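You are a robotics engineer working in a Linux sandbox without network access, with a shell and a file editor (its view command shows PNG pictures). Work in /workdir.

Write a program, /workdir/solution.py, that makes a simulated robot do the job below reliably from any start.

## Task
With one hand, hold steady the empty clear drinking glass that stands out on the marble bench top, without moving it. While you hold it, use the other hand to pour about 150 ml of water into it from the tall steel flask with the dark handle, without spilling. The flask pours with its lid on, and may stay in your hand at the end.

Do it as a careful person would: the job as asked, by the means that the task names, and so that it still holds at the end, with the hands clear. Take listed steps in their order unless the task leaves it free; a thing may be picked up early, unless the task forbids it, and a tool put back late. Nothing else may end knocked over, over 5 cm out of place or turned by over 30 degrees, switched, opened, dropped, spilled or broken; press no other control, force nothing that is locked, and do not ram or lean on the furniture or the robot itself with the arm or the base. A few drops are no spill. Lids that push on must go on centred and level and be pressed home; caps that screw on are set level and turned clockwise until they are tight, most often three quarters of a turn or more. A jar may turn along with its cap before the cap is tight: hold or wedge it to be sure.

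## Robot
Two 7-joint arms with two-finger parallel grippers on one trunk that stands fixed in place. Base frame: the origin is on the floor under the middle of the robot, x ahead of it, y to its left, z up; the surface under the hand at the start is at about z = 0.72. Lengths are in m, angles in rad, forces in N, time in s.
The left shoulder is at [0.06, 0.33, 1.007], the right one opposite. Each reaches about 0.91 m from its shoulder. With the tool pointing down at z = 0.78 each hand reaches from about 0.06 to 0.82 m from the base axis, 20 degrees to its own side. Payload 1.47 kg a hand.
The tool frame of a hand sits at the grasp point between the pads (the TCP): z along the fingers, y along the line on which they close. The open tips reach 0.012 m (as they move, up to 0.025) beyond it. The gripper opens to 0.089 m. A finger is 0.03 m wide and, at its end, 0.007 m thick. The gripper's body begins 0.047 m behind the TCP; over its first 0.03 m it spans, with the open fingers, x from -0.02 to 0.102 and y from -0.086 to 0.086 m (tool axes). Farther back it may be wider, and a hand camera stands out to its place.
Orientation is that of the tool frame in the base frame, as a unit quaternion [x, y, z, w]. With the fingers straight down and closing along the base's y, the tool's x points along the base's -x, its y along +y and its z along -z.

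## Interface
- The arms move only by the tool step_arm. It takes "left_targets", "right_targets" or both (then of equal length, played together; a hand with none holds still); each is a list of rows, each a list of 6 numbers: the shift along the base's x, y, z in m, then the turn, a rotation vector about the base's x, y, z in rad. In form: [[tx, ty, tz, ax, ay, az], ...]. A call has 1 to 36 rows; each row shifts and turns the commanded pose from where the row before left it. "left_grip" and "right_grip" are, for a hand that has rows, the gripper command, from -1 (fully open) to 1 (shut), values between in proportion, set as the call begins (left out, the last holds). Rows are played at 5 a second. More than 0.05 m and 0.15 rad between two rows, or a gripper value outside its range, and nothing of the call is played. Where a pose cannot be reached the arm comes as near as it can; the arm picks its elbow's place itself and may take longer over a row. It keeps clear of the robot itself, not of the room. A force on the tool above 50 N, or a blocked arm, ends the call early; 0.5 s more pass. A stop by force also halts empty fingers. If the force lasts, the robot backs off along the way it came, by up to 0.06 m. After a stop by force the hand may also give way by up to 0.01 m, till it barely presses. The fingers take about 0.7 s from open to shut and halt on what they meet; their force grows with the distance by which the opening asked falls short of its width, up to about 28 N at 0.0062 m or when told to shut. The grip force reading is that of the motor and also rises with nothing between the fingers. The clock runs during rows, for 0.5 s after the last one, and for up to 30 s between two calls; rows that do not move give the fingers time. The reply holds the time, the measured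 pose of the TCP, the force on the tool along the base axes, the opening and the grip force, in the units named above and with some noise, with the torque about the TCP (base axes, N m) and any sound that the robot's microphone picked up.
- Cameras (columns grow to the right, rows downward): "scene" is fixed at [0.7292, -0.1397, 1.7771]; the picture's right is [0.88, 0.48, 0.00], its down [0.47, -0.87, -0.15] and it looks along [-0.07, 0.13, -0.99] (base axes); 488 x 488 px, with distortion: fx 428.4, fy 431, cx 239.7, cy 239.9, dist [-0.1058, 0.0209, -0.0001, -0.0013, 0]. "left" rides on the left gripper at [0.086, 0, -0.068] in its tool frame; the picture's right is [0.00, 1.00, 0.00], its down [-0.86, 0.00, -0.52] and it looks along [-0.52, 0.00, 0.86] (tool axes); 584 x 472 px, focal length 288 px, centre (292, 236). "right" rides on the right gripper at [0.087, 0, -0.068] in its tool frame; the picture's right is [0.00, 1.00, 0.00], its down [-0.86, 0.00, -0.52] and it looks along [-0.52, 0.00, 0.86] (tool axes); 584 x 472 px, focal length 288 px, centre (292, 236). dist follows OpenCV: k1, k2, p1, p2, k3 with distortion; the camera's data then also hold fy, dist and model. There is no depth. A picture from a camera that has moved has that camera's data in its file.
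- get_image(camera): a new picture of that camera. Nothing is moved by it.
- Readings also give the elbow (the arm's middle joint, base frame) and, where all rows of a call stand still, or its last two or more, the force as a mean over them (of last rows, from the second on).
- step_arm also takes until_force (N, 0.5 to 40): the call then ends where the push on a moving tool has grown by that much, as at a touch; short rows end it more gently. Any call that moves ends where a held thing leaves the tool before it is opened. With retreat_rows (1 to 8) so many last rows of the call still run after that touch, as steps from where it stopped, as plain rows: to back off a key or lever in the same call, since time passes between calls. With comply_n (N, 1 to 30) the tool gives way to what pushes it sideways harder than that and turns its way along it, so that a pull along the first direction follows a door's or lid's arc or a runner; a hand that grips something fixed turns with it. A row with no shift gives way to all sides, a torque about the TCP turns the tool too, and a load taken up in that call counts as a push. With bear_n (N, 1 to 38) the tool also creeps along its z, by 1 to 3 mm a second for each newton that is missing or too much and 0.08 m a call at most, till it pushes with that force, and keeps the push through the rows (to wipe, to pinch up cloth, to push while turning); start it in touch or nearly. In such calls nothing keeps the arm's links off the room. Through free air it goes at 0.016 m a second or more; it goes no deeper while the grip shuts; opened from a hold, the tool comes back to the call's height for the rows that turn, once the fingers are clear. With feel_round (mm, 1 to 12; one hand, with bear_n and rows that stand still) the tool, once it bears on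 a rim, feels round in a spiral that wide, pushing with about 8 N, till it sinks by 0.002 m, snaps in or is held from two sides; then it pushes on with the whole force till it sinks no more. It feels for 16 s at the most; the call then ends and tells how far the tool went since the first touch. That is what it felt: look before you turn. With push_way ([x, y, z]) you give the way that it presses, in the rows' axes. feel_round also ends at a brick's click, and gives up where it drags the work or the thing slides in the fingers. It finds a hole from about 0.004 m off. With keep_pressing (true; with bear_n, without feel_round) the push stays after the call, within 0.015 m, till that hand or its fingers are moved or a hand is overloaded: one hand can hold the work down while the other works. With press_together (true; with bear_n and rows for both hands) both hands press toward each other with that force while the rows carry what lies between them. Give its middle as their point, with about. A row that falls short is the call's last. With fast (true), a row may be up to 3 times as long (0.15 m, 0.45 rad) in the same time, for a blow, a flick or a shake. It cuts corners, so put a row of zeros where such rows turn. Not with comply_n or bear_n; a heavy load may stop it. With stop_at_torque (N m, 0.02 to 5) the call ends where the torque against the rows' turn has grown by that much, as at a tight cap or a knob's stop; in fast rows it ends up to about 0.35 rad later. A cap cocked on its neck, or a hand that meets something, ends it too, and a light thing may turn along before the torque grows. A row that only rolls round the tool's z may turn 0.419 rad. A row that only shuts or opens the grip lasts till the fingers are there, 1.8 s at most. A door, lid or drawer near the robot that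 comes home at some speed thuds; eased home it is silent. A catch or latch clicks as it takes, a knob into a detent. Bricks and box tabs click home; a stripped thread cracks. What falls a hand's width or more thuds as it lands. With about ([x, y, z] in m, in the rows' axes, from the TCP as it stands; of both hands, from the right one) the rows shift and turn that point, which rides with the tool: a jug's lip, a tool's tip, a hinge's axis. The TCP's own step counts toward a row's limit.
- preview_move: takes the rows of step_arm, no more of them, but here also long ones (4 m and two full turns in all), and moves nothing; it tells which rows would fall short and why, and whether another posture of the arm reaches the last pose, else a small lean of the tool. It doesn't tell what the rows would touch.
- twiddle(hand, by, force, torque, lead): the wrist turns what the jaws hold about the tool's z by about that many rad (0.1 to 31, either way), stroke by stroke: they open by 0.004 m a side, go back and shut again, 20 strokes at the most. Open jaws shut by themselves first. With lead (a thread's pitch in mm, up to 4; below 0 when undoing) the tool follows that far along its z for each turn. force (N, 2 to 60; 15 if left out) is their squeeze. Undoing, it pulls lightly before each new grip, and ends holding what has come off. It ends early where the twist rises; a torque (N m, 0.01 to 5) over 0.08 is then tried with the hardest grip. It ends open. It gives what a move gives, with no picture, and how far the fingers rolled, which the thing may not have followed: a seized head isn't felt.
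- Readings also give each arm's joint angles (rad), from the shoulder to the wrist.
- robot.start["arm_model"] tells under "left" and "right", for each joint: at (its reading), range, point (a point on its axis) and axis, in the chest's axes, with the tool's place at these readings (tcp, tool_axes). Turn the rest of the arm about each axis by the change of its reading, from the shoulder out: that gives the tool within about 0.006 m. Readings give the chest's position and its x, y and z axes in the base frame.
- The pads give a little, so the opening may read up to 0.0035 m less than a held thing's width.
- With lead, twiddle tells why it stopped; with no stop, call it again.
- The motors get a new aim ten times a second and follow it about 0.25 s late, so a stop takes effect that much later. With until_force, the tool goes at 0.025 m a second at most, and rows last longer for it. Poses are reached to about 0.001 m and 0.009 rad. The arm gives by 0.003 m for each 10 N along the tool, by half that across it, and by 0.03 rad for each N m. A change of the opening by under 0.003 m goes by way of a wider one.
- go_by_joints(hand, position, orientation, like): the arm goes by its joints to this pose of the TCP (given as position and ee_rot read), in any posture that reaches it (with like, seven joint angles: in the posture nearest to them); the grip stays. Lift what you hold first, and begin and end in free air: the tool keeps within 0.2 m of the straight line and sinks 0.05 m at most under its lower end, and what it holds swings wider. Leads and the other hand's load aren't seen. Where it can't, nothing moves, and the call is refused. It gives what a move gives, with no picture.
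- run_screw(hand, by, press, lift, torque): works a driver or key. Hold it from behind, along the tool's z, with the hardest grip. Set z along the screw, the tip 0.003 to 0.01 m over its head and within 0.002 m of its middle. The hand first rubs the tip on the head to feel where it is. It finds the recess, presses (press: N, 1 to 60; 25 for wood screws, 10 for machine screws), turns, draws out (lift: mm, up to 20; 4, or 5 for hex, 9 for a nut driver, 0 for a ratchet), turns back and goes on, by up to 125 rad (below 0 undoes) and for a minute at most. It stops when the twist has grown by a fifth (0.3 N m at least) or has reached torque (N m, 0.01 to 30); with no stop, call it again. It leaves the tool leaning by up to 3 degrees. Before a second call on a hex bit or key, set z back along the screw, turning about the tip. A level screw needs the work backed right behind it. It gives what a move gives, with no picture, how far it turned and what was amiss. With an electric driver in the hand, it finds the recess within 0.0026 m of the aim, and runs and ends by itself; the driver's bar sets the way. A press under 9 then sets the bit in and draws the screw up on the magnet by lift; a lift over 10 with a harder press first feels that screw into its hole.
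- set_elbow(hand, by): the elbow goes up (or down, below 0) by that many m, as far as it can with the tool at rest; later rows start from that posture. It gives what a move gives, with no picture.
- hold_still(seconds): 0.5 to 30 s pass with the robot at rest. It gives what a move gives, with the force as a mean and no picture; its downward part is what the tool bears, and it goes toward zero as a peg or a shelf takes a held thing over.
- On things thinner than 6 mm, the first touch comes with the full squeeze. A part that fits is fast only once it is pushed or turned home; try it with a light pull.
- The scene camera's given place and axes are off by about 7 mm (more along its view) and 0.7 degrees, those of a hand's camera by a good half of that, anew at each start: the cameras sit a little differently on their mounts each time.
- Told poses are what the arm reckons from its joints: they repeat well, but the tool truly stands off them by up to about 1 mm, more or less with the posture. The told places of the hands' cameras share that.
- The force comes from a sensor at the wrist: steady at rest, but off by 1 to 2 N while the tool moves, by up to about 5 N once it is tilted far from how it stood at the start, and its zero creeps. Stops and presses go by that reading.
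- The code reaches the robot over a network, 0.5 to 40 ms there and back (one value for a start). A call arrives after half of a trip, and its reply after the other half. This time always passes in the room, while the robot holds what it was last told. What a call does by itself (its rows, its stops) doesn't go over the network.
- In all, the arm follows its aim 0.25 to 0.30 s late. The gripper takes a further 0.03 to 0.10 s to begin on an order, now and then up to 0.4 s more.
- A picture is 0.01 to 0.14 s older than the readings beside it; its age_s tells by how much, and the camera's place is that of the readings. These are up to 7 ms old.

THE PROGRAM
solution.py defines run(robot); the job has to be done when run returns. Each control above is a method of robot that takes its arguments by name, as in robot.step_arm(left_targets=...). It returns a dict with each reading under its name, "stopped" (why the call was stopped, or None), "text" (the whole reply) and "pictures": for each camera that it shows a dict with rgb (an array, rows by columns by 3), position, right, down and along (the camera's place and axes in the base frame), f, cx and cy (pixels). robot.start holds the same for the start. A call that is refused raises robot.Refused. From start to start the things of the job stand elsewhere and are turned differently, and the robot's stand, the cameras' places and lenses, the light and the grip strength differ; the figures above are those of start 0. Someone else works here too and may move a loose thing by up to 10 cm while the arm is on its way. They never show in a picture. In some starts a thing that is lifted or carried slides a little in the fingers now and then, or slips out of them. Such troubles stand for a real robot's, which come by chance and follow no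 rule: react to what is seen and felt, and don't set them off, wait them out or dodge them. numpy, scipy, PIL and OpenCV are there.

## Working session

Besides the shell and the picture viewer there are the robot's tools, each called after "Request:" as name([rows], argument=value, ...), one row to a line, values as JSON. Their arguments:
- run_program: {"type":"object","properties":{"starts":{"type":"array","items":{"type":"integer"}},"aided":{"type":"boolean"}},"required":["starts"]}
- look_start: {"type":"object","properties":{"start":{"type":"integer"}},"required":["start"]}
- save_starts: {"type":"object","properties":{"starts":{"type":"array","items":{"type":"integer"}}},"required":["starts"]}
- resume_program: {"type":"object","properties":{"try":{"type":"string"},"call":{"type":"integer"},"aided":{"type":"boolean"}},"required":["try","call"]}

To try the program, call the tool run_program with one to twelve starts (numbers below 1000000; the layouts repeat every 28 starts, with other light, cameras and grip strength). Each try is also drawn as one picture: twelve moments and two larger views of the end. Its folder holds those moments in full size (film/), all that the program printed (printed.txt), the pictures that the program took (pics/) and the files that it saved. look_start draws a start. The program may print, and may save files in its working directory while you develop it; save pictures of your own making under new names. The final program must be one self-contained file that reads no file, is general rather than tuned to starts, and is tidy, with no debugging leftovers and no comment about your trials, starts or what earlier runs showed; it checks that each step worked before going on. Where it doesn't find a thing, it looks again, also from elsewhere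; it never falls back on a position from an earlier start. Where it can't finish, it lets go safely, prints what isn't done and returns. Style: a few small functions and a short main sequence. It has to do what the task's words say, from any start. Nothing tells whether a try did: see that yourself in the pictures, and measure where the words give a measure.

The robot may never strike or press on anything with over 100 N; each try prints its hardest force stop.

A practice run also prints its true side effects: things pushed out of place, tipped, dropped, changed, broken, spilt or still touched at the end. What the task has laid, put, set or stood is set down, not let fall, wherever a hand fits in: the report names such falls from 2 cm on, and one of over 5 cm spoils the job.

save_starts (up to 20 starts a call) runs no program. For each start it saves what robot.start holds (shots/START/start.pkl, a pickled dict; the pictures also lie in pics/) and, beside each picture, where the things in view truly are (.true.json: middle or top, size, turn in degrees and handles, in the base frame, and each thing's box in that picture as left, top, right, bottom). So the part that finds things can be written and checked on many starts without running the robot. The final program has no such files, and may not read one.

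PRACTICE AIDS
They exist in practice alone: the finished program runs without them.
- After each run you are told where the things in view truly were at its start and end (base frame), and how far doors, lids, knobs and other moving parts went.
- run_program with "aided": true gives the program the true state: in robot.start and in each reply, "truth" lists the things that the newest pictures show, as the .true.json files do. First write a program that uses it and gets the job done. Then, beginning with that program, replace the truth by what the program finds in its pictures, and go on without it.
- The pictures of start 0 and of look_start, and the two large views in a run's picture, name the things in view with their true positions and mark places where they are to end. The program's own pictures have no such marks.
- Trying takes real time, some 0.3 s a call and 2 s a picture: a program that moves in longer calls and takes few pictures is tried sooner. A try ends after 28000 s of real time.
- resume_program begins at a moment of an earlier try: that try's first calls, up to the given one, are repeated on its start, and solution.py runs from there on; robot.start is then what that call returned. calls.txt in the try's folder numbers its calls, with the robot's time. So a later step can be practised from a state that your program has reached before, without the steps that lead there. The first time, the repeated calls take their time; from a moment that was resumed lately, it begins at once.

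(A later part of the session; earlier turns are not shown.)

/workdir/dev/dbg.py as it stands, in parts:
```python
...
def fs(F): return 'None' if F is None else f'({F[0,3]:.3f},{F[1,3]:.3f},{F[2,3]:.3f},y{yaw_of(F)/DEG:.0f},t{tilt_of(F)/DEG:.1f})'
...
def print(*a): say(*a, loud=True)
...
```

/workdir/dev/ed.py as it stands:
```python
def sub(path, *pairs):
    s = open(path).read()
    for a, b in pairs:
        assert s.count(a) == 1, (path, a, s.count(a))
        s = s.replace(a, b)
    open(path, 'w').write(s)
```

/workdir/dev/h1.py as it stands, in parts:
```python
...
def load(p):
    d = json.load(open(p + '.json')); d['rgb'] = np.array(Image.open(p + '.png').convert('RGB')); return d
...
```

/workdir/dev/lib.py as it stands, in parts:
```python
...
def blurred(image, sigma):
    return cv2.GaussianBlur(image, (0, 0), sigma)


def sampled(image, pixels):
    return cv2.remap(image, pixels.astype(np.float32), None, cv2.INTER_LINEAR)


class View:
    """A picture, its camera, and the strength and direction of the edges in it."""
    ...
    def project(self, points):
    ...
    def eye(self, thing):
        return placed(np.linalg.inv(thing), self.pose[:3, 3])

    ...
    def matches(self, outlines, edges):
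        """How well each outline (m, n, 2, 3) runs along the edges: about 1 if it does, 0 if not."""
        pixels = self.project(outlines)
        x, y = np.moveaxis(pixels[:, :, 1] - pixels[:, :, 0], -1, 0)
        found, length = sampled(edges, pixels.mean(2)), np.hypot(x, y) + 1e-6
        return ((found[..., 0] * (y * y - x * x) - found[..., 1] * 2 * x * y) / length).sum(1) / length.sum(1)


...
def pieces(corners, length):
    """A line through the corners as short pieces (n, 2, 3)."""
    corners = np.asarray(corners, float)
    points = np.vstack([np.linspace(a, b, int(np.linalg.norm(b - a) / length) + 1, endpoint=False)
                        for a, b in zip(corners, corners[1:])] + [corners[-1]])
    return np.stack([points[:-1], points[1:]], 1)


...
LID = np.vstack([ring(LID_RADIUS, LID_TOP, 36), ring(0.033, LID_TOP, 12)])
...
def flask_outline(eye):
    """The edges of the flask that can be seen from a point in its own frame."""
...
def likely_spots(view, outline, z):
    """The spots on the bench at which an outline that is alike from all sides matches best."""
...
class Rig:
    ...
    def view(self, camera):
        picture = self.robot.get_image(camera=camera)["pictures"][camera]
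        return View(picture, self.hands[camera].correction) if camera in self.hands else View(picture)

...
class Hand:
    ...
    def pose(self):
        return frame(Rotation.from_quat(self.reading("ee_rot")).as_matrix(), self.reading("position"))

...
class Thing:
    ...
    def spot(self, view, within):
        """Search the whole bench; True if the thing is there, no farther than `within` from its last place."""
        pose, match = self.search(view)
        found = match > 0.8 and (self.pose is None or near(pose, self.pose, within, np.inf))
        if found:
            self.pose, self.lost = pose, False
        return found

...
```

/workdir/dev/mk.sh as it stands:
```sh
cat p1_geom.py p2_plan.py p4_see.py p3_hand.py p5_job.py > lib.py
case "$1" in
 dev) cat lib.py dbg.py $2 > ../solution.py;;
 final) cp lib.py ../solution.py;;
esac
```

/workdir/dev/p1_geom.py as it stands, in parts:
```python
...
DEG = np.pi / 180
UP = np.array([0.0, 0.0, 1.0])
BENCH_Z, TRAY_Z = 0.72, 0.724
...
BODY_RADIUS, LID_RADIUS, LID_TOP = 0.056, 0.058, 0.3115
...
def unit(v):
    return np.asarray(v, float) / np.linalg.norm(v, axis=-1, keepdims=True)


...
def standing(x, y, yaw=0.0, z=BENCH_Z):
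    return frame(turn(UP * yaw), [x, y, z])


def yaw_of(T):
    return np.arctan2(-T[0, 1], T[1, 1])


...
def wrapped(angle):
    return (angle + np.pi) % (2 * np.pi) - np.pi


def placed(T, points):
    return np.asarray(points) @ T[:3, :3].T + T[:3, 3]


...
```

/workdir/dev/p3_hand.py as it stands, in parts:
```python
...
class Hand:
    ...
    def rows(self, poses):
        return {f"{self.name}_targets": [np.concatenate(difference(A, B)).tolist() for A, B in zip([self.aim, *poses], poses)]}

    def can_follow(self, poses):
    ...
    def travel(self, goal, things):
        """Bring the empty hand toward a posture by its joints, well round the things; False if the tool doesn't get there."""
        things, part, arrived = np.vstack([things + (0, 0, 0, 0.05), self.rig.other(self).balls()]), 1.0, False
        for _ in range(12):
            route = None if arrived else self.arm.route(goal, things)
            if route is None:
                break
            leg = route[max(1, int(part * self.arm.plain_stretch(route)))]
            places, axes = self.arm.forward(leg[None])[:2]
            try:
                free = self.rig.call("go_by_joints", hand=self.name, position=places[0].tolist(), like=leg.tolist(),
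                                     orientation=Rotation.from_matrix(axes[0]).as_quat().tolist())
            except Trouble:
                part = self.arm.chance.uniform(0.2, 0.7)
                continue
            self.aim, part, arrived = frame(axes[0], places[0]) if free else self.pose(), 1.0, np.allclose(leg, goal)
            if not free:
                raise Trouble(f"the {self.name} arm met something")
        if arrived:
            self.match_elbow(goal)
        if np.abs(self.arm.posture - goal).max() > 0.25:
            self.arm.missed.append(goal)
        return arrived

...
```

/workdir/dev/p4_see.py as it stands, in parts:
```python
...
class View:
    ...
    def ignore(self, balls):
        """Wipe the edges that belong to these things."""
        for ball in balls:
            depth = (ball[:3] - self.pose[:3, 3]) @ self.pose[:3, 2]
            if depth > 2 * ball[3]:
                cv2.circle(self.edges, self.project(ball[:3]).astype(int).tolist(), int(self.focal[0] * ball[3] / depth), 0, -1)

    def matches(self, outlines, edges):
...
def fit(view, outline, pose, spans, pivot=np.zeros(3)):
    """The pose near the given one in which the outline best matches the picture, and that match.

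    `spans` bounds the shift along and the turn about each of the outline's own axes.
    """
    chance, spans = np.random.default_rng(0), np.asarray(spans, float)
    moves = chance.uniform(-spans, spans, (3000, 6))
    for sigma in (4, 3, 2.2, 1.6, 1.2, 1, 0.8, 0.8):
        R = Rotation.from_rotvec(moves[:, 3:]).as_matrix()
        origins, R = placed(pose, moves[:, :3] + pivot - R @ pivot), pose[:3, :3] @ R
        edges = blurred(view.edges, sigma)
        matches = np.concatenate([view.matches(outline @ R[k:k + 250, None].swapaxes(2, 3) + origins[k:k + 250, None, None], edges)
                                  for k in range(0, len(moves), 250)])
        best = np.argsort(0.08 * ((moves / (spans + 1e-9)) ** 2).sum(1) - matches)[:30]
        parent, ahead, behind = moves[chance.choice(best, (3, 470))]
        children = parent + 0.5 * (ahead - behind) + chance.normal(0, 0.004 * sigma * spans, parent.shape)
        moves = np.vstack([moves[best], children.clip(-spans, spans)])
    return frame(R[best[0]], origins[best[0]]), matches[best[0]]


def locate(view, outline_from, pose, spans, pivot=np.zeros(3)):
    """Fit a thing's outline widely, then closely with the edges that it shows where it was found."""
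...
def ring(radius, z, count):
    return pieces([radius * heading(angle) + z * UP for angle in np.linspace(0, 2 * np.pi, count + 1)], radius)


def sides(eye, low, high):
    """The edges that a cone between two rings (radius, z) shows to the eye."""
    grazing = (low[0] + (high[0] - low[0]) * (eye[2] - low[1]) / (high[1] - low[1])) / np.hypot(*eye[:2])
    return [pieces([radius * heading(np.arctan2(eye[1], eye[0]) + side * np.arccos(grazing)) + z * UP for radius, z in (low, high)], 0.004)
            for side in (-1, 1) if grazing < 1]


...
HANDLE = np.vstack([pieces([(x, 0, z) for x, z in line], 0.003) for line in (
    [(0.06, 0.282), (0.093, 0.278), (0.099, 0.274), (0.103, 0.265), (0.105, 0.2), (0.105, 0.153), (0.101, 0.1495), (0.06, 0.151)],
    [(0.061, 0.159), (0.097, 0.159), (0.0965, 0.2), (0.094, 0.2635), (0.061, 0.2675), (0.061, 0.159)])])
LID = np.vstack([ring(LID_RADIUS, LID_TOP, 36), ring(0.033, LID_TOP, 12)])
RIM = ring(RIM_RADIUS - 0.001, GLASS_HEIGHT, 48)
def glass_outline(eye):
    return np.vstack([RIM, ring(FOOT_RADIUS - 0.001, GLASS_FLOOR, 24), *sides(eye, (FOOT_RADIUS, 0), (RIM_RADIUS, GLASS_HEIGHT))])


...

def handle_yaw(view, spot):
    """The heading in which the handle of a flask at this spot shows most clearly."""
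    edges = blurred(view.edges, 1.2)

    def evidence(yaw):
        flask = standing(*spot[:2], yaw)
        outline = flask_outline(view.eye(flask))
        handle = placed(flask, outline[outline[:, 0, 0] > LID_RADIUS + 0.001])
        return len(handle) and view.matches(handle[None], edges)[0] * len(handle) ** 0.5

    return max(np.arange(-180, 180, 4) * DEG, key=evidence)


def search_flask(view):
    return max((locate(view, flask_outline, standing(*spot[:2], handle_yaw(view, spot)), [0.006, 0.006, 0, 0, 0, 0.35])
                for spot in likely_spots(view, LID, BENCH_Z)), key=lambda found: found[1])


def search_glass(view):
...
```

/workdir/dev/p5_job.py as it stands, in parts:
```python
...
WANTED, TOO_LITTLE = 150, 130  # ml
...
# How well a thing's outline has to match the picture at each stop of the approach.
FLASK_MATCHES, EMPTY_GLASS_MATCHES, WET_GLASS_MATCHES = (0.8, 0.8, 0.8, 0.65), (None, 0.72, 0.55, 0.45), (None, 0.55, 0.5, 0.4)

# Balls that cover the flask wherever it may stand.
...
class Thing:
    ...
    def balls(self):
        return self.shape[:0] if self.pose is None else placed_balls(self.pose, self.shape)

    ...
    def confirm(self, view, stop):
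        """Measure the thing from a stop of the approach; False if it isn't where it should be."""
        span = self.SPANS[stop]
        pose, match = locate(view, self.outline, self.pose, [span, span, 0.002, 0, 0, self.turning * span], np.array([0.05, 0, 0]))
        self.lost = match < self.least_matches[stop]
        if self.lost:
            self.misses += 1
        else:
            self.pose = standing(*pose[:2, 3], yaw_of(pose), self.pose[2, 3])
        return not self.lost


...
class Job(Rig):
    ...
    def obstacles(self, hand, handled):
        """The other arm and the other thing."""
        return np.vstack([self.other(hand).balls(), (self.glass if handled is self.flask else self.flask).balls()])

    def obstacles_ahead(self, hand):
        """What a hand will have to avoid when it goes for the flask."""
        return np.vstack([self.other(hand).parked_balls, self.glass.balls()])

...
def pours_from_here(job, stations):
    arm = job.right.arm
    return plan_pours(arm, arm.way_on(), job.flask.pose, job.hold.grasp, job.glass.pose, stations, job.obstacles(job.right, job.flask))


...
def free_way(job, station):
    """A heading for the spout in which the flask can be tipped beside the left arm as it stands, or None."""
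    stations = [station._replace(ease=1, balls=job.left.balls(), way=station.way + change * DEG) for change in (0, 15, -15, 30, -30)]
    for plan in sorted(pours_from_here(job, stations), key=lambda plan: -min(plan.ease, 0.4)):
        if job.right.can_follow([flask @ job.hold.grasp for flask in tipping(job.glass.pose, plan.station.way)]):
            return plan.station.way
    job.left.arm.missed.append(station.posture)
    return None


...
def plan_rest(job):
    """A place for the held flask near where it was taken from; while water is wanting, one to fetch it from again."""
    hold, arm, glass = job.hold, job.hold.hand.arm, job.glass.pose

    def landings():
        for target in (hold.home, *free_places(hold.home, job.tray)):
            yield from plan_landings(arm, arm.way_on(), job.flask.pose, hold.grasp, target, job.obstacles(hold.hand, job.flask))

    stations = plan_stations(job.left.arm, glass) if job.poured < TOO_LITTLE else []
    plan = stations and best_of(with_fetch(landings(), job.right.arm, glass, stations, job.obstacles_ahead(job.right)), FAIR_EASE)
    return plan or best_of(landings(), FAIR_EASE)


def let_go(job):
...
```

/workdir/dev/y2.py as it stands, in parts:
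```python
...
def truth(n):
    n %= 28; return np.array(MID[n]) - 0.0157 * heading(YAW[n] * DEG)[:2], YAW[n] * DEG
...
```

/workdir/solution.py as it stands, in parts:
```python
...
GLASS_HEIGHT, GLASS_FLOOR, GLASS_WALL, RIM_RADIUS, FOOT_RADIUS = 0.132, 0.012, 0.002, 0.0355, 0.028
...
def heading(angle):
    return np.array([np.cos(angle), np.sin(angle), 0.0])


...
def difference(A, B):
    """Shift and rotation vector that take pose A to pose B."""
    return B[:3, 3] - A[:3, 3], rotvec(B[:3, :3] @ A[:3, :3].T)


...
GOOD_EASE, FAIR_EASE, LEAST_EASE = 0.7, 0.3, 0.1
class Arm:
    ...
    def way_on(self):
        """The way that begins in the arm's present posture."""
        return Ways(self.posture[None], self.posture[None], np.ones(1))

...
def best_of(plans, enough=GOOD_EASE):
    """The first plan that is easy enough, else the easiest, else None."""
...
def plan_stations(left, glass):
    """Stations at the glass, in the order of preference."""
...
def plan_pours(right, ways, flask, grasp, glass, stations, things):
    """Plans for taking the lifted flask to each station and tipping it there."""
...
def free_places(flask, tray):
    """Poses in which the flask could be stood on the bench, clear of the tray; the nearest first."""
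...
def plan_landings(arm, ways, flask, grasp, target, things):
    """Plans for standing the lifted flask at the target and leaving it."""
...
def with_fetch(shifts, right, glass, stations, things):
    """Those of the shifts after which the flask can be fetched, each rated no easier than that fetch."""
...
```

View /workdir/dev/m.png

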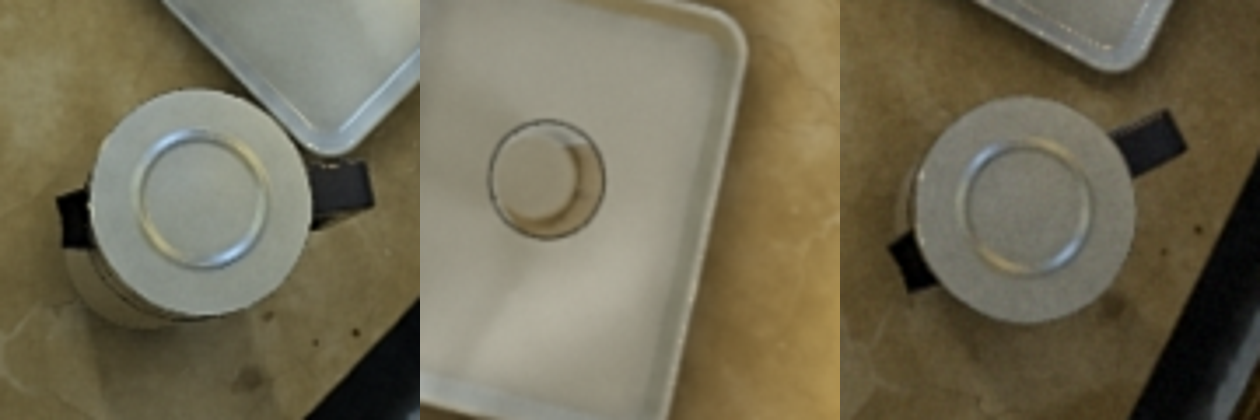

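```bash
cd /workdir/dev; export OMP_NUM_THREADS=1 OPENBLAS_NUM_THREADS=1
cat > y7.py <<'E'
from y2 import *
data = [d for d in pickle.load(open('yaw.pkl', 'rb')) if d[1] != 'scene' or d[0] < 28]
seen = {d[0] for d in data}
for r in sorted(glob.glob('../runs/0[1-9]*'))[::-1]:
    n = int(r.split('start')[1]); fs = sorted(glob.glob(r + '/pics/*_scene.json'))
    if n not in seen and len(fs) > 1 and int(r.split('/')[-1][:3]) >= 14:
        seen.add(n); f = fs[1][:-5]
        data.append((n, 'scene', f, np.eye(4), likely_spots(View(load(f)), LID, BENCH_Z)))
def in_sight(points, eye):
    x, y, z = np.moveaxis(points[:, None] + unit(eye - points[:, None]) * np.arange(0.004, 0.17, 0.003)[:, None], -1, 0)
    return ~((np.hypot(x, y) < BODY_RADIUS - 0.001) & (z < LID_TOP - 0.001)).any(1)
LOOP = pieces([(0.068, 0, 0.275), (0.098, 0, 0.271), (0.101, 0, 0.155), (0.068, 0, 0.155)], 0.008)[:, 0]
DARK = np.array([p + (0, y, 0) for p in [*LOOP, np.array([-0.067, 0, 0.288])] for y in (-0.006, 0, 0.006)])
TOP = np.array([(x, y, 0.275) for x in (0.08, 0.088, 0.096) for y in (-0.006, 0, 0.006)] + [(-0.067, y, 0.288) for y in (-0.006, 0, 0.006)])
BESIDE = np.array([(x, y, 0.278) for x, y in ((0.09, -0.022), (0.09, 0.022), (0.115, 0))])
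yaws = np.arange(-180, 180, 3) * DEG
out = []
for n, cam, f, c, spots in data:
    v = View(load(f), c); spot = spots[0]; grey = v.shade.mean(2)
    if np.linalg.norm(spot[:2] - truth(n)[0]) > 0.03: print('skip', n, cam, f); continue
    poses = [standing(*spot[:2], yaw) for yaw in yaws]
    g = lambda P: sampled(grey - grey.mean(), v.project(np.array([placed(p, P) for p in poses])))
    depth = (spot + 0.27 * UP - v.pose[:3, 3]) @ v.pose[:3, 2]
    hs = []; edges = blurred(v.edges, 1.2)
    for p in poses:
        o = flask_outline(v.eye(p)); o = o[o[:, 0, 0] > 0.059]
        L = np.linalg.norm(np.diff(v.project(placed(p, o)), axis=1), axis=2).sum() if len(o) else 0
        hs.append((v.matches(placed(p, o)[None], edges)[0] if len(o) else 0, L * depth / v.focal[0], len(o)))
    out.append(dict(n=n, cam=cam, vis=np.array([in_sight(DARK, v.eye(p)) for p in poses]), g=g(DARK), top=g(TOP), beside=g(BESIDE), t=np.abs(wrapped(yaws - truth(n)[1])).argmin(), hs=np.array(hs)))
pickle.dump(out, open('yaw3.pkl', 'wb')); print(len(out))
E
python3 y7.py
cat > y8.py <<'E'
import pickle, numpy as np
D = pickle.load(open('yaw3.pkl', 'rb'))
def margins(name, fn):
    out = name.ljust(12)
    for cam in ('scene', 'right', 'left'):
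        ms, es = [], []
        for d in D:
            if d['cam'] != cam: continue
            s = fn(d); e = (np.arange(120) - d['t'] + 60) % 120 - 60
            ms.append((s[np.abs(e) <= 5].max() - s[np.abs(e) > 8].max()) / (s.max() - np.median(s))); es.append(abs(e[s.argmax()]) * 3)
        out += f' | {cam} bad {sum(np.array(es) > 20)} {np.sort(ms)[:3].round(2).tolist()}'
    print(out)
dark = lambda d, off=0.15, lo=-0.5, hi=0.2: (d['vis'] * (-off - d['g']).clip(lo, hi)).mean(1)
hs = lambda d: d['hs'][:, 0] * d['hs'][:, 1] ** 0.5
hc = lambda d: d['hs'][:, 0] * (d['hs'][:, 2] * 0.003) ** 0.5
old = lambda d: 0.5 * d['beside'].mean(1) - d['top'].mean(1)
top = lambda d, lo=-0.5, hi=1: (-d['top']).clip(lo, hi).mean(1)
margins('old', old); margins('dark', dark); margins('hs', hs); margins('hc', hc); margins('h', lambda d: d['hs'][:, 0])
for w in (1, 2): margins(f'hs+{w}dark', lambda d: hs(d) + w * dark(d))
for w in (0.2, 0.4, 0.7):
    margins(f'hs+{w}old', lambda d: hs(d) + w * old(d))
    margins(f'hc+{w}top', lambda d: hc(d) + w * top(d))
    margins(f'hs+{w}top', lambda d: hs(d) + w * top(d))
    margins(f'hc+{w}topc', lambda d: hc(d) + w * top(d, -0.7, 0.4))
    margins(f'h+{w}topc', lambda d: 0.5 * d['hs'][:, 0] + w * top(d, -0.7, 0.4))
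E
python3 y8.py
```

```text
128
old          | scene bad 0 [0.20000000298023224, 0.2199999988079071, 0.23000000417232513] | right bad 6 [-0.33000001311302185, -0.1899999976158142, -0.1599999964237213] | left bad 18 [-0.9300000071525574, -0.8399999737739563, -0.8199999928474426]
dark         | scene bad 1 [-0.10999999940395355, 0.09000000357627869, 0.17000000178813934] | right bad 1 [-0.10999999940395355, 0.009999999776482582, 0.07000000029802322] | left bad 1 [0.0, 0.0, 0.0]
hs           | scene bad 1 [-0.21, 0.11, 0.19] | right bad 1 [-1.13, 0.32, 0.46] | left bad 3 [-1.18, -1.07, -1.04]
hc           | scene bad 1 [-0.25, 0.12, 0.15] | right bad 1 [-1.16, 0.37, 0.46] | left bad 3 [-1.22, -1.07, -1.05]
h            | scene bad 1 [-0.14, 0.26, 0.37] | right bad 1 [-1.43, 0.12, 0.16] | left bad 10 [-1.36, -0.85, -0.83]
hs+1dark     | scene bad 0 [0.36, 0.44, 0.47] | right bad 1 [-0.05, 0.28, 0.31] | left bad 3 [-0.61, -0.6, -0.34]
hs+2dark     | scene bad 0 [0.17, 0.33, 0.41] | right bad 0 [0.14, 0.15, 0.25] | left bad 3 [-0.4, -0.4, -0.16]
hs+0.2old    | scene bad 0 [0.45, 0.55, 0.64] | right bad 1 [-0.12, 0.5, 0.53] | left bad 4 [-1.06, -1.02, -0.96]
hc+0.2top    | scene bad 0 [0.33, 0.34, 0.53] | right bad 1 [-0.6, 0.46, 0.5] | left bad 3 [-1.31, -1.17, -1.05]
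hs+0.2top    | scene bad 0 [0.45, 0.52, 0.6] | right bad 1 [-0.36, 0.38, 0.44] | left bad 3 [-1.29, -1.16, -0.98]
hc+0.2topc   | scene bad 0 [0.25, 0.26, 0.46] | right bad 1 [-0.78, 0.42, 0.49] | left bad 3 [-1.26, -1.23, -1.21]
h+0.2topc    | scene bad 0 [0.36, 0.38, 0.55] | right bad 1 [-1.09, 0.23, 0.34] | left bad 4 [-1.37, -0.97, -0.91]
hs+0.4old    | scene bad 0 [0.59, 0.59, 0.62] | right bad 0 [0.29, 0.41, 0.41] | left bad 5 [-1.08, -0.97, -0.76]
hc+0.4top    | scene bad 0 [0.48, 0.56, 0.58] | right bad 0 [0.0, 0.26, 0.32] | left bad 7 [-1.45, -1.21, -0.92]
hs+0.4top    | scene bad 0 [0.54, 0.54, 0.57] | right bad 0 [0.2, 0.23, 0.26] | left bad 7 [-1.49, -1.21, -0.8]
hc+0.4topc   | scene bad 0 [0.34, 0.52, 0.53] | right bad 1 [-0.37, 0.38, 0.42] | left bad 5 [-1.59, -1.29, -1.2]
h+0.4topc    | scene bad 0 [0.44, 0.55, 0.56] | right bad 1 [-0.73, 0.29, 0.38] | left bad 3 [-1.38, -1.11, -1.0]
hs+0.7old    | scene bad 0 [0.45, 0.51, 0.53] | right bad 0 [0.31, 0.32, 0.33] | left bad 10 [-1.01, -0.93, -0.69]
hc+0.7top    | scene bad 0 [0.52, 0.53, 0.55] | right bad 0 [0.09, 0.18, 0.31] | left bad 7 [-1.4, -1.16, -0.83]
hs+0.7top    | scene bad 0 [0.5, 0.53, 0.53] | right bad 0 [0.03, 0.08, 0.23] | left bad 8 [-1.39, -1.14, -0.86]
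hc+0.7topc   | scene bad 0 [0.36, 0.45, 0.46] | right bad 1 [-0.0, 0.28, 0.3] | left bad 8 [-1.78, -1.43, -1.2]
h+0.7topc    | scene bad 0 [0.44, 0.48, 0.49] | right bad 1 [-0.16, 0.27, 0.27] | left bad 3 [-1.46, -1.38, -1.26]
```

```bash
cd /workdir/dev; export OMP_NUM_THREADS=1 OPENBLAS_NUM_THREADS=1
cat >> y8.py <<'E'
print()
for w in (0.3, 0.4, 0.5, 0.6): margins(f'hc+{w}old', lambda d: hc(d) + w * old(d))
E
python3 y8.py | tail -4
python3 - <<'E'
s = open('p4_see.py').read()
a, b = s.index('def handle_yaw'), s.index('def search_flask')
s = s[:a] + '''def handle_yaw(view, spot):
    """The heading in which the handle of a flask at this spot shows most clearly, by its darkness and by its edges."""
    dark = [(x, y, z) for x, z in ((0.08, 0.275), (0.088, 0.275), (0.096, 0.275), (-0.067, 0.288)) for y in (-0.006, 0, 0.006)]
    beside = [(0.09, -0.022, 0.278), (0.09, 0.022, 0.278), (0.115, 0, 0.278)]
    edges, grey = blurred(view.edges, 1.2), view.shade.mean(2)

    def evidence(yaw):
        flask = standing(*spot[:2], yaw)
        inside, outside = (sampled(grey, view.project(placed(flask, [points]))).mean() for points in (dark, beside))
        outline = flask_outline(view.eye(flask))
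        handle = placed(flask, outline[outline[:, 0, 0] > LID_RADIUS + 0.001])
        match = view.matches(handle[None], edges)[0] if len(handle) else 0
        return 0.5 * outside - inside + 0.12 * match * len(handle) ** 0.5

    return max(np.arange(-180, 180, 4) * DEG, key=evidence)


''' + s[b:]
open('p4_see.py', 'w').write(s)
E
sh mk.sh
cat > y9.py <<'E'
from y2 import *
data = [d for d in pickle.load(open('yaw.pkl', 'rb')) if d[1] != 'scene' or d[0] < 28]
seen = {d[0] for d in data}
for r in sorted(glob.glob('../runs/0[1-9]*'))[::-1]:
    n = int(r.split('start')[1]); fs = sorted(glob.glob(r + '/pics/*_scene.json'))
    if n not in seen and len(fs) > 1 and int(r.split('/')[-1][:3]) >= 14:
        seen.add(n); data.append((n, 'scene', fs[1][:-5], np.eye(4), None))
res = {}
for n, cam, f, c, spots in data[int(sys.argv[1])::2]:
    xy, yaw = truth(n); v = View(load(f), c)
    pose, m = search_flask(v)
    d, e = np.linalg.norm(pose[:2, 3] - xy), wrapped(yaw_of(pose) - yaw) / DEG
    res.setdefault(cam, []).append((d * 1000, abs(e), m))
    if d > 0.025 or abs(e) > 8 or m < 0.9: print(n, cam, f'off {d*1000:.0f} yaw err {e:.0f} m {m:.2f}')
for cam, r in res.items(): print(cam, len(r), 'median', np.median(r, 0).round(2).tolist(), 'max', np.max(r, 0).round(2).tolist(), 'min', np.min(r, 0).round(2).tolist())
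E
timeout 560 python3 y9.py 0 > o0.txt & timeout 560 python3 y9.py 1 > o1.txt; wait; cat o0.txt o1.txt
```

```text
hc+0.3old    | scene bad 0 [0.42, 0.52, 0.62] | right bad 1 [-0.06, 0.49, 0.51] | left bad 4 [-1.08, -0.99, -0.98]
hc+0.4old    | scene bad 0 [0.48, 0.62, 0.64] | right bad 0 [0.2, 0.44, 0.47] | left bad 5 [-1.1, -0.98, -0.9]
hc+0.5old    | scene bad 0 [0.54, 0.6, 0.64] | right bad 0 [0.26, 0.41, 0.44] | left bad 6 [-1.07, -0.97, -0.83]
hc+0.6old    | scene bad 0 [0.57, 0.58, 0.61] | right bad 0 [0.3, 0.39, 0.41] | left bad 7 [-1.05, -0.94, -0.75]
3 left off 10 yaw err -148 m 1.05
7 left off 8 yaw err -28 m 1.35
12 right off 2 yaw err -10 m 1.25
15 left off 3 yaw err 35 m 1.29
17 left off 2 yaw err -8 m 1.24
21 left off 5 yaw err -74 m 0.96
scene 36 median [7.95, 0.86, 1.41] max [19.22, 1.82, 1.69] min [2.01, 0.13, 1.19]
right 14 median [3.13, 0.88, 1.19] max [5.85, 9.62, 1.33] min [1.21, 0.06, 1.1]
left 14 median [3.85, 1.4, 1.18] max [9.56, 147.74, 1.35] min [1.73, 0.16, 0.96]
24 left off 9 yaw err -18 m 1.22
26 left off 8 yaw err -41 m 1.30
left 14 median [4.73, 0.48, 1.22] max [9.05, 40.53, 1.45] min [1.55, 0.04, 1.01]
scene 36 median [6.92, 0.75, 1.41] max [19.56, 2.32, 1.8] min [1.55, 0.04, 1.15]
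right 14 median [3.33, 0.93, 1.27] max [7.33, 2.04, 1.38] min [0.98, 0.1, 1.07]
```

```bash
cd /workdir/dev; sh mk.sh dev fake.py
```

```text
(no output)
```

Request:
run_program(starts=[81,93,97,98,92,99])

```text
start 81: the program ran to its end; ended at 455 s after 273 calls; force stops 0; side effects: none; picture: runs/031_start81/film.png
truly, at the start (base frame, m): drinking glass middle [0.686, 0.057, 0.79], turned -90.0 degrees; steel flask middle [0.624, -0.198, 0.866], turned 137.0 degrees; flask lid middle [0.635, -0.208, 1.012], turned 137.0 degrees
truly, at the end (base frame, m): drinking glass middle [0.686, 0.057, 0.79], turned -90.0 degrees; steel flask middle [0.411, -0.442, 0.866], turned 160.0 degrees; flask lid middle [0.426, -0.448, 1.012], turned 160.0 degrees; white tray middle [0.697, 0.064, 0.729], turned -90.0 degrees
truly, parts that move: right dressing table drawer slides from 0 (shut) to 280 (open) mm: 0 at the start, 0 to 0 on the way, 0 at the end
[5] FAKE flask [-0.046  0.021  0.   ]
[108] FAKE glass [0.004 0.05  0.   ]
[134] confirm glass 1 False (0.691,0.113,0.724,y-0,t0.0) m0.28
[137] backed out glass True
[143] spot glass False (0.691,0.113,0.724,y-0,t0.0)
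[149] survey left glass True (0.688,0.054,0.724,y-0,t0.0)
[237] Trouble: FAKE slip at 71.
[455] Poured about 142 ml.
worst miss 4; plans: Shiftr0.55 Shiftr0.70 Fetchr0.75 Fetchr0.60

start 93: the program ran to its end; ended at 472 s after 260 calls; force stops 0; side effects: none; picture: runs/031_start93/film.png
truly, at the start (base frame, m): drinking glass middle [0.608, 0.031, 0.79], turned -90.0 degrees; steel flask middle [0.785, -0.258, 0.866], turned 55.0 degrees; flask lid middle [0.776, -0.271, 1.012], turned 55.0 degrees
truly, at the end (base frame, m): drinking glass middle [0.608, 0.032, 0.79], turned -90.0 degrees; steel flask middle [0.426, -0.357, 0.866], turned -13.0 degrees; flask lid middle [0.411, -0.353, 1.012], turned -13.0 degrees; white tray middle [0.619, 0.038, 0.729], turned -90.0 degrees
truly, parts that move: right dressing table drawer slides from 0 (shut) to 280 (open) mm: 0 at the start, 0 to 0 on the way, 0 at the end
[5] FAKE flask [-0.011  0.09   0.   ]
[24] confirm flask 0 False (0.763,-0.186,0.720,y55,t0.0) m0.17
[32] FAKE blind scene flask
[36] survey right flask True (0.778,-0.271,0.720,y55,t0.0)
[139] FAKE glass [ 0.06  -0.029  0.   ]
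[164] confirm glass 1 False (0.663,-0.007,0.724,y-0,t0.0) m0.56
[167] backed out glass True
[171] FAKE blind scene glass
[176] survey left glass True (0.608,0.030,0.724,y-0,t0.0)
[258] Trouble: FAKE slip at 50.
[472] Poured about 136 ml.
worst miss 4; plans: Shiftr0.68 Shiftr0.68 Fetchr0.65 Fetchr0.68

start 97: the program ran to its end; ended at 393 s after 246 calls; force stops 0; side effects: none; picture: runs/031_start97/film.png
truly, at the start (base frame, m): drinking glass middle [0.736, -0.04, 0.79], turned -90.0 degrees; steel flask middle [0.606, -0.279, 0.866], turned -133.0 degrees; flask lid middle [0.617, -0.267, 1.012], turned -133.0 degrees
truly, at the end (base frame, m): drinking glass middle [0.737, -0.04, 0.79], turned -90.0 degrees; steel flask middle [0.655, -0.296, 0.866], turned -122.0 degrees; flask lid middle [0.663, -0.283, 1.012], turned -122.0 degrees; white tray middle [0.747, -0.033, 0.729], turned -90.0 degrees
[5] FAKE flask [0.019 0.06  0.   ]
[18] confirm flask 0 False (0.635,-0.202,0.720,y-132,t0.0) m0.36
[25] FAKE blind scene flask
[30] survey right flask True (0.616,-0.270,0.720,y-132,t0.0)
[68] FAKE glass [-0.051 -0.074  0.   ]
[91] confirm glass 1 False (0.688,-0.107,0.724,y-0,t0.0) m0.33
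[94] backed out glass True
[99] FAKE blind scene glass
[102] survey left glass True (0.740,-0.049,0.724,y-0,t0.0)
[107] slide 20.1 m1.11 w 0.0099
[142] slide 24.3 m1.06 w 0.0099
[189] Trouble: FAKE slip at 63.
[207] slide 31.6 m1.15 w 0.0099
[393] Poured about 149 ml.
worst miss 4; plans: Fetchr0.76 Fetchr0.77 Fetchr0.60

start 98: the program ran to its end; ended at 453 s after 256 calls; force stops 0; side effects: none; picture: runs/031_start98/film.png
truly, at the start (base frame, m): drinking glass middle [0.613, 0.031, 0.79], turned -90.0 degrees; steel flask middle [0.616, -0.227, 0.866], turned 55.0 degrees; flask lid middle [0.607, -0.24, 1.012], turned 55.0 degrees
truly, at the end (base frame, m): drinking glass middle [0.612, 0.031, 0.79], turned -90.0 degrees; steel flask middle [0.507, -0.189, 0.866], turned -20.0 degrees; flask lid middle [0.493, -0.184, 1.012], turned -20.0 degrees; white tray middle [0.624, 0.038, 0.729], turned -90.0 degrees
truly, parts that move: right dressing table drawer slides from 0 (shut) to 280 (open) mm: 0 at the start, 0 to 0 on the way, 0 at the end
[5] FAKE flask [ 0.095 -0.004  0.   ]
[22] confirm flask 0 False (0.706,-0.242,0.720,y54,t0.0) m0.22
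[30] FAKE blind scene flask
[34] survey right flask True (0.606,-0.238,0.720,y53,t0.0)
[138] FAKE glass [0.073 0.038 0.   ]
[161] confirm glass 1 False (0.690,0.076,0.724,y-0,t0.0) m0.41
[164] backed out glass True
[211] slide 17.0 m1.09 w 0.0099
[250] Trouble: FAKE slip at 60.
[256] slide 22.7 m1.02 w 0.0099
[453] Poured about 146 ml.
worst miss 4; plans: Shiftr0.68 Shiftl0.71 Fetchr0.73 Fetchr0.72

start 92: the program ran to its end; ended at 437 s after 250 calls; force stops 0; side effects: none; picture: runs/031_start92/film.png
truly, at the start (base frame, m): drinking glass middle [0.736, -0.069, 0.79], turned -90.0 degrees; steel flask middle [0.67, -0.297, 0.866], turned 128.0 degrees; flask lid middle [0.68, -0.309, 1.012], turned 128.0 degrees
truly, at the end (base frame, m): drinking glass middle [0.736, -0.069, 0.79], turned -90.0 degrees; steel flask middle [0.573, -0.449, 0.866], turned -168.0 degrees; flask lid middle [0.588, -0.446, 1.012], turned -168.0 degrees; white tray middle [0.747, -0.062, 0.729], turned -90.0 degrees
[5] FAKE flask [ 0.087 -0.013  0.   ]
[15] confirm flask 0 False (0.770,-0.309,0.720,y128,t0.0) m0.11
[19] FAKE blind scene flask
[23] survey right flask True (0.679,-0.310,0.720,y127,t0.0)
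[114] FAKE glass [-0.07   0.003  0.   ]
[138] confirm glass 1 False (0.669,-0.055,0.724,y-0,t0.0) m0.35
[142] backed out glass True
[231] Trouble: FAKE slip at 51.
[436] Poured about 143 ml.
worst miss 3; plans: Shiftr0.75 Shiftr0.73 Fetchr0.76 Fetchr0.73

start 99: the program ran to its end; ended at 423 s after 254 calls; force stops 0; side effects: none; picture: runs/031_start99/film.png
truly, at the start (base frame, m): drinking glass middle [0.778, 0.081, 0.79], turned -90.0 degrees; steel flask middle [0.611, -0.158, 0.866], turned -53.0 degrees; flask lid middle [0.602, -0.146, 1.012], turned -53.0 degrees
truly, at the end (base frame, m): drinking glass middle [0.778, 0.081, 0.79], turned -90.0 degrees; steel flask middle [0.614, -0.141, 0.866], turned -57.0 degrees; flask lid middle [0.606, -0.128, 1.012], turned -57.0 degrees; white tray middle [0.789, 0.088, 0.729], turned -90.0 degrees
[6] FAKE flask [0.071 0.043 0.   ]
[20] confirm flask 0 False (0.665,-0.096,0.720,y-52,t0.0) m0.24
[26] FAKE blind scene flask
[30] survey right flask True (0.598,-0.139,0.720,y-51,t0.0)
[75] FAKE glass [0.08 0.01 0.  ]
[103] confirm glass 1 False (0.853,0.099,0.724,y-0,t0.0) m0.59
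[107] backed out glass True
[114] FAKE blind scene glass
[118] survey left glass True (0.776,0.074,0.724,y-0,t0.0)
[210] Trouble: FAKE slip at 89.
[423] Poured about 148 ml.
worst miss 3; plans: Fetchr0.73 Fetchr0.80 Fetchr0.90
```

```bash
cd /workdir/dev; sh mk.sh final; mkdir -p v031; cp p?_*.py v031/; cd ..; python3 - <<'E'
import ast, re, collections
src = open('solution.py').read(); tree = ast.parse(src)
words = collections.Counter(re.findall(r'[A-Za-z_]\w*', src))
defs = set()
for n in ast.walk(tree):
    if isinstance(n, (ast.FunctionDef, ast.ClassDef)): defs.add(n.name)
    if isinstance(n, ast.Name) and isinstance(n.ctx, ast.Store): defs.add(n.id)
    if isinstance(n, ast.Attribute) and isinstance(n.ctx, ast.Store): defs.add(n.attr)
    if isinstance(n, ast.alias): defs.add(n.asname or n.name)
print('once:', [d for d in defs if words[d] < 2])
for f in ast.walk(tree):
    if isinstance(f, ast.FunctionDef):
        st = {n.id for n in ast.walk(f) if isinstance(n, ast.Name) and isinstance(n.ctx, ast.Store)} | {a.arg for a in f.args.args}
        ld = {n.id for n in ast.walk(f) if isinstance(n, ast.Name) and isinstance(n.ctx, ast.Load)}
        if st - ld - {'_', 'self'}: print('unused in', f.name, st - ld - {'_', 'self'})
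        if f.end_lineno - f.lineno > 28: print('long', f.name, f.end_lineno - f.lineno)
L = src.split('\n'); print(len(L), 'lines; over 125:', [(i + 1, len(l)) for i, l in enumerate(L) if len(l) > 125])
print([l for l in L if re.search(r'open\(|truth|pickle|FAKE|debug|trial|start \d', l)])
E
```

```text
once: ['run']
long route 35
1244 lines; over 125: [(552, 128), (573, 131), (610, 139), (620, 130), (627, 130), (662, 127), (775, 127), (808, 126), (858, 127), (888, 131), (1093, 135), (1109, 133), (1193, 128), (1196, 130)]
[]
```

```bash
cd /workdir/dev; python3 - <<'E'
from ed import sub
sub('p4_see.py',
('''                cv2.circle(self.edges, self.project(ball[:3]).astype(int).tolist(), int(self.focal[0] * ball[3] / depth), 0, -1)
''', '''                centre, radius = self.project(ball[:3]), self.focal[0] * ball[3] / depth
                cv2.circle(self.edges, centre.astype(int).tolist(), int(radius), 0, -1)
'''),
('''        matches = np.concatenate([view.matches(outline @ R[k:k + 250, None].swapaxes(2, 3) + origins[k:k + 250, None, None], edges)
                                  for k in range(0, len(moves), 250)])
''', '''        batches = (outline @ R[k:k + 250, None].swapaxes(2, 3) + origins[k:k + 250, None, None]
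                   for k in range(0, len(moves), 250))
        matches = np.concatenate([view.matches(batch, edges) for batch in batches])
'''),
('''    return [pieces([radius * heading(np.arctan2(eye[1], eye[0]) + side * np.arccos(grazing)) + z * UP for radius, z in (low, high)], 0.004)
            for side in (-1, 1) if grazing < 1]
''', '''    outward = [heading(np.arctan2(eye[1], eye[0]) + side * np.arccos(grazing)) for side in (-1, 1) if grazing < 1]
    return [pieces([radius * out + z * UP for radius, z in (low, high)], 0.004) for out in outward]
'''),
('''    [(0.06, 0.282), (0.093, 0.278), (0.099, 0.274), (0.103, 0.265), (0.105, 0.2), (0.105, 0.153), (0.101, 0.1495), (0.06, 0.151)],
''', '''    [(0.06, 0.282), (0.093, 0.278), (0.099, 0.274), (0.103, 0.265), (0.105, 0.2), (0.105, 0.153), (0.101, 0.1495),
     (0.06, 0.151)],
'''),
('''    return np.vstack([RIM, ring(FOOT_RADIUS - 0.001, GLASS_FLOOR, 24), *sides(eye, (FOOT_RADIUS, 0), (RIM_RADIUS, GLASS_HEIGHT))])
''', '''    walls = sides(eye, (FOOT_RADIUS, 0), (RIM_RADIUS, GLASS_HEIGHT))
    return np.vstack([RIM, ring(FOOT_RADIUS - 0.001, GLASS_FLOOR, 24), *walls])
'''),
('''    dark = [(x, y, z) for x, z in ((0.08, 0.275), (0.088, 0.275), (0.096, 0.275), (-0.067, 0.288)) for y in (-0.006, 0, 0.006)]
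''', '''    dark = [(x, y, z) for x, z in ((0.08, 0.275), (0.088, 0.275), (0.096, 0.275), (-0.067, 0.288))
            for y in (-0.006, 0, 0.006)]
'''))
sub('p3_hand.py',
('''        return {f"{self.name}_targets": [np.concatenate(difference(A, B)).tolist() for A, B in zip([self.aim, *poses], poses)]}
''', '''        steps = [np.concatenate(difference(A, B)).tolist() for A, B in zip([self.aim, *poses], poses)]
        return {f"{self.name}_targets": steps}
'''),
('''"""Bring the empty hand toward a posture by its joints, well round the things; False if the tool doesn't get there."""''',
 '''"""Bring the empty hand toward a posture by its joints, well round the things; False if it doesn't get there."""'''))
sub('p5_job.py',
('''FLASK_MATCHES, EMPTY_GLASS_MATCHES, WET_GLASS_MATCHES = (0.8, 0.8, 0.8, 0.65), (None, 0.72, 0.55, 0.45), (None, 0.55, 0.5, 0.4)
''', '''FLASK_MATCHES = (0.8, 0.8, 0.8, 0.65)
EMPTY_GLASS_MATCHES, WET_GLASS_MATCHES = (None, 0.72, 0.55, 0.45), (None, 0.55, 0.5, 0.4)
'''),
('''        pose, match = locate(view, self.outline, self.pose, [span, span, 0.002, 0, 0, self.turning * span], np.array([0.05, 0, 0]))
''', '''        spans = [span, span, 0.002, 0, 0, self.turning * span]
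        pose, match = locate(view, self.outline, self.pose, spans, pivot=np.array([0.05, 0, 0]))
'''),
('''    arm = job.right.arm
    return plan_pours(arm, arm.way_on(), job.flask.pose, job.hold.grasp, job.glass.pose, stations, job.obstacles(job.right, job.flask))
''', '''    arm, things = job.right.arm, job.obstacles(job.right, job.flask)
    return plan_pours(arm, arm.way_on(), job.flask.pose, job.hold.grasp, job.glass.pose, stations, things)
'''),
('''    stations = [station._replace(ease=1, balls=job.left.balls(), way=station.way + change * DEG) for change in (0, 15, -15, 30, -30)]
''', '''    stations = [station._replace(ease=1, balls=job.left.balls(), way=station.way + change * DEG)
                for change in (0, 15, -15, 30, -30)]
'''),
('''    hold, arm, glass = job.hold, job.hold.hand.arm, job.glass.pose

    def landings():
        for target in (hold.home, *free_places(hold.home, job.tray)):
            yield from plan_landings(arm, arm.way_on(), job.flask.pose, hold.grasp, target, job.obstacles(hold.hand, job.flask))

    stations = plan_stations(job.left.arm, glass) if job.poured < TOO_LITTLE else []
    plan = stations and best_of(with_fetch(landings(), job.right.arm, glass, stations, job.obstacles_ahead(job.right)), FAIR_EASE)
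    return plan or best_of(landings(), FAIR_EASE)
''', '''    hold, arm, glass = job.hold, job.hold.hand.arm, job.glass.pose
    things, ahead = job.obstacles(hold.hand, job.flask), job.obstacles_ahead(job.right)

    def landings():
        for target in (hold.home, *free_places(hold.home, job.tray)):
            yield from plan_landings(arm, arm.way_on(), job.flask.pose, hold.grasp, target, things)

    stations = plan_stations(job.left.arm, glass) if job.poured < TOO_LITTLE else []
    plan = stations and best_of(with_fetch(landings(), job.right.arm, glass, stations, ahead), FAIR_EASE)
    return plan or best_of(landings(), FAIR_EASE)
'''))
E
sh mk.sh final; cd ..; awk 'length > 125' solution.py; python3 -c "import solution; print('ok')"; rm -rf __pycache__; md5sum solution.py
```

```text
ok
92a05bc79ce86094d5f549883f86288c  solution.py
```

Request:
run_program(starts=[1008,1009,1010,1011,1012,1013,1014,1015,1016,1017,1018,1019])

```text
start 1008: the program ran to its end; ended at 187 s after 122 calls; force stops 0; side effects: none; picture: runs/032_start1008/film.png
truly, at the start (base frame, m): drinking glass middle [0.855, 0.081, 0.79], turned -90.0 degrees; steel flask middle [0.749, -0.169, 0.866], turned -107.0 degrees; flask lid middle [0.754, -0.154, 1.012], turned -107.0 degrees
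truly, at the end (base frame, m): drinking glass middle [0.854, 0.082, 0.79], turned -90.0 degrees; steel flask middle [0.754, -0.166, 0.866], turned -109.0 degrees; flask lid middle [0.759, -0.151, 1.012], turned -109.0 degrees; white tray middle [0.866, 0.088, 0.729], turned -90.0 degrees
truly, parts that move: right dressing table drawer slides from 0 (shut) to 280 (open) mm: 0 at the start, 0 to 0 on the way, 0 at the end
Poured about 150 ml.

start 1009: the program ran to its end; ended at 233 s after 138 calls; force stops 0; side effects: none; picture: runs/032_start1009/film.png
truly, at the start (base frame, m): drinking glass middle [0.736, 0.045, 0.79], turned -90.0 degrees; steel flask middle [0.63, -0.183, 0.866], turned 31.0 degrees; flask lid middle [0.617, -0.191, 1.012], turned 31.0 degrees
truly, at the end (base frame, m): drinking glass middle [0.736, 0.044, 0.79], turned -90.0 degrees; steel flask middle [0.508, -0.196, 0.866], turned -17.0 degrees; flask lid middle [0.494, -0.191, 1.012], turned -17.0 degrees; white tray middle [0.747, 0.052, 0.729], turned -90.0 degrees
Poured about 155 ml.

start 1010: the program ran to its end; ended at 180 s after 112 calls; force stops 0; side effects: none; picture: runs/032_start1010/film.png
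truly, at the start (base frame, m): drinking glass middle [0.786, 0.131, 0.79], turned -90.0 degrees; steel flask middle [0.758, -0.174, 0.866], turned -148.0 degrees; flask lid middle [0.771, -0.166, 1.012], turned -148.0 degrees
truly, at the end (base frame, m): drinking glass middle [0.786, 0.131, 0.79], turned -90.0 degrees; steel flask middle [0.731, -0.449, 0.866], turned -151.0 degrees; flask lid middle [0.744, -0.441, 1.012], turned -151.0 degrees; white tray middle [0.797, 0.138, 0.729], turned -90.0 degrees
Poured about 142 ml.

start 1011: the program ran to its end; ended at 191 s after 120 calls; force stops 0; side effects: none; picture: runs/032_start1011/film.png
truly, at the start (base frame, m): drinking glass middle [0.686, 0.015, 0.79], turned -90.0 degrees; steel flask middle [0.689, -0.267, 0.866], turned -64.0 degrees; flask lid middle [0.682, -0.253, 1.012], turned -64.0 degrees
truly, at the end (base frame, m): drinking glass middle [0.685, 0.015, 0.79], turned -90.0 degrees; steel flask middle [0.692, -0.259, 0.866], turned -64.0 degrees; flask lid middle [0.685, -0.245, 1.012], turned -64.0 degrees; white tray middle [0.697, 0.022, 0.729], turned -90.0 degrees
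Poured about 150 ml.

start 1012: the program ran to its end; ended at 241 s after 140 calls; force stops 0; side effects: none; picture: runs/032_start1012/film.png
truly, at the start (base frame, m): drinking glass middle [0.511, 0.081, 0.79], turned -90.0 degrees; steel flask middle [0.663, -0.286, 0.866], turned -177.0 degrees; flask lid middle [0.679, -0.285, 1.012], turned -177.0 degrees
truly, at the end (base frame, m): drinking glass middle [0.51, 0.081, 0.79], turned -90.0 degrees; steel flask middle [0.646, -0.368, 0.866], turned 177.0 degrees; flask lid middle [0.662, -0.369, 1.012], turned 177.0 degrees; white tray middle [0.522, 0.088, 0.729], turned -90.0 degrees
Poured about 139 ml.

start 1013: the program ran to its end; ended at 231 s after 141 calls; force stops 0; side effects: none; picture: runs/032_start1013/film.png
truly, at the start (base frame, m): drinking glass middle [0.547, 0.081, 0.79], turned -90.0 degrees; steel flask middle [0.567, -0.136, 0.866], turned -6.0 degrees; flask lid middle [0.552, -0.134, 1.012], turned -6.0 degrees
truly, at the end (base frame, m): drinking glass middle [0.547, 0.081, 0.79], turned -90.0 degrees; steel flask middle [0.595, -0.115, 0.866], turned -16.0 degrees; flask lid middle [0.58, -0.111, 1.012], turned -16.0 degrees; white tray middle [0.558, 0.088, 0.729], turned -90.0 degrees
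Poured about 148 ml.

start 1014: the program ran to its end; ended at 255 s after 146 calls; force stops 0; side effects: none; picture: runs/032_start1014/film.png
truly, at the start (base frame, m): drinking glass middle [0.643, 0.081, 0.79], turned -90.0 degrees; steel flask middle [0.628, -0.168, 0.866], turned 114.0 degrees; flask lid middle [0.634, -0.182, 1.012], turned 114.0 degrees
truly, at the end (base frame, m): drinking glass middle [0.642, 0.081, 0.79], turned -90.0 degrees; steel flask middle [0.411, -0.434, 0.866], turned 135.0 degrees; flask lid middle [0.422, -0.445, 1.012], turned 135.0 degrees; white tray middle [0.654, 0.088, 0.729], turned -90.0 degrees
truly, parts that move: right dressing table drawer slides from 0 (shut) to 280 (open) mm: 0 at the start, 0 to 0 on the way, 0 at the end
Poured about 156 ml.

start 1015: the program ran to its end; ended at 180 s after 119 calls; force stops 0; side effects: none; picture: runs/032_start1015/film.png
truly, at the start (base frame, m): drinking glass middle [0.736, 0.071, 0.79], turned -90.0 degrees; steel flask middle [0.678, -0.246, 0.866], turned -72.0 degrees; flask lid middle [0.673, -0.231, 1.012], turned -72.0 degrees
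truly, at the end (base frame, m): drinking glass middle [0.736, 0.07, 0.79], turned -90.0 degrees; steel flask middle [0.678, -0.242, 0.866], turned -74.0 degrees; flask lid middle [0.674, -0.227, 1.012], turned -74.0 degrees; white tray middle [0.747, 0.078, 0.729], turned -90.0 degrees
Poured about 162 ml.

start 1016: the program ran to its end; ended at 236 s after 135 calls; force stops 0; side effects: none; picture: runs/032_start1016/film.png
truly, at the start (base frame, m): drinking glass middle [0.736, -0.069, 0.79], turned -90.0 degrees; steel flask middle [0.67, -0.297, 0.866], turned 128.0 degrees; flask lid middle [0.68, -0.309, 1.012], turned 128.0 degrees
truly, at the end (base frame, m): drinking glass middle [0.736, -0.069, 0.79], turned -90.0 degrees; steel flask middle [0.49, -0.446, 0.866], turned -166.0 degrees; flask lid middle [0.505, -0.442, 1.012], turned -166.0 degrees; white tray middle [0.747, -0.062, 0.729], turned -90.0 degrees
Poured about 141 ml.

start 1017: the program ran to its end; ended at 254 s after 142 calls; force stops 0; side effects: none; picture: runs/032_start1017/film.png
truly, at the start (base frame, m): drinking glass middle [0.608, 0.031, 0.79], turned -90.0 degrees; steel flask middle [0.785, -0.258, 0.866], turned 55.0 degrees
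truly, at the end (base frame, m): drinking glass middle [0.608, 0.031, 0.79], turned -90.0 degrees; steel flask middle [0.434, -0.362, 0.866], turned -15.0 degrees; flask lid middle [0.419, -0.358, 1.012], turned -15.0 degrees; white tray middle [0.619, 0.038, 0.729], turned -90.0 degrees
truly, parts that move: right dressing table drawer slides from 0 (shut) to 280 (open) mm: 0 at the start, 0 to 0 on the way, 0 at the end
Poured about 145 ml.

start 1018: the program ran to its end; ended at 236 s after 135 calls; force stops 0; side effects: none; picture: runs/032_start1018/film.png
truly, at the start (base frame, m): drinking glass middle [0.536, 0.081, 0.79], turned -90.0 degrees; steel flask middle [0.567, -0.316, 0.866], turned 44.0 degrees; flask lid middle [0.556, -0.327, 1.012], turned 44.0 degrees
truly, at the end (base frame, m): drinking glass middle [0.535, 0.08, 0.79], turned -90.0 degrees; steel flask middle [0.427, -0.357, 0.866], turned -17.0 degrees; flask lid middle [0.412, -0.352, 1.012], turned -17.0 degrees; white tray middle [0.547, 0.088, 0.729], turned -90.0 degrees
truly, parts that move: right dressing table drawer slides from 0 (shut) to 280 (open) mm: 0 at the start, 0 to 0 on the way, 0 at the end
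Poured about 141 ml.

start 1019: the program ran to its end; ended at 246 s after 142 calls; force stops 0; side effects: none; picture: runs/032_start1019/film.png
truly, at the start (base frame, m): drinking glass middle [0.718, 0.081, 0.79], turned -90.0 degrees; steel flask middle [0.61, -0.155, 0.866], turned 156.0 degrees; flask lid middle [0.624, -0.161, 1.012], turned 156.0 degrees
truly, at the end (base frame, m): drinking glass middle [0.718, 0.081, 0.79], turned -90.0 degrees; steel flask middle [0.728, -0.443, 0.866], turned -167.0 degrees; flask lid middle [0.743, -0.44, 1.012], turned -167.0 degrees; white tray middle [0.729, 0.088, 0.729], turned -90.0 degrees
truly, parts that move: right dressing table drawer slides from 0 (shut) to 280 (open) mm: 0 at the start, 0 to 0 on the way, 0 at the end
Poured about 139 ml.
```

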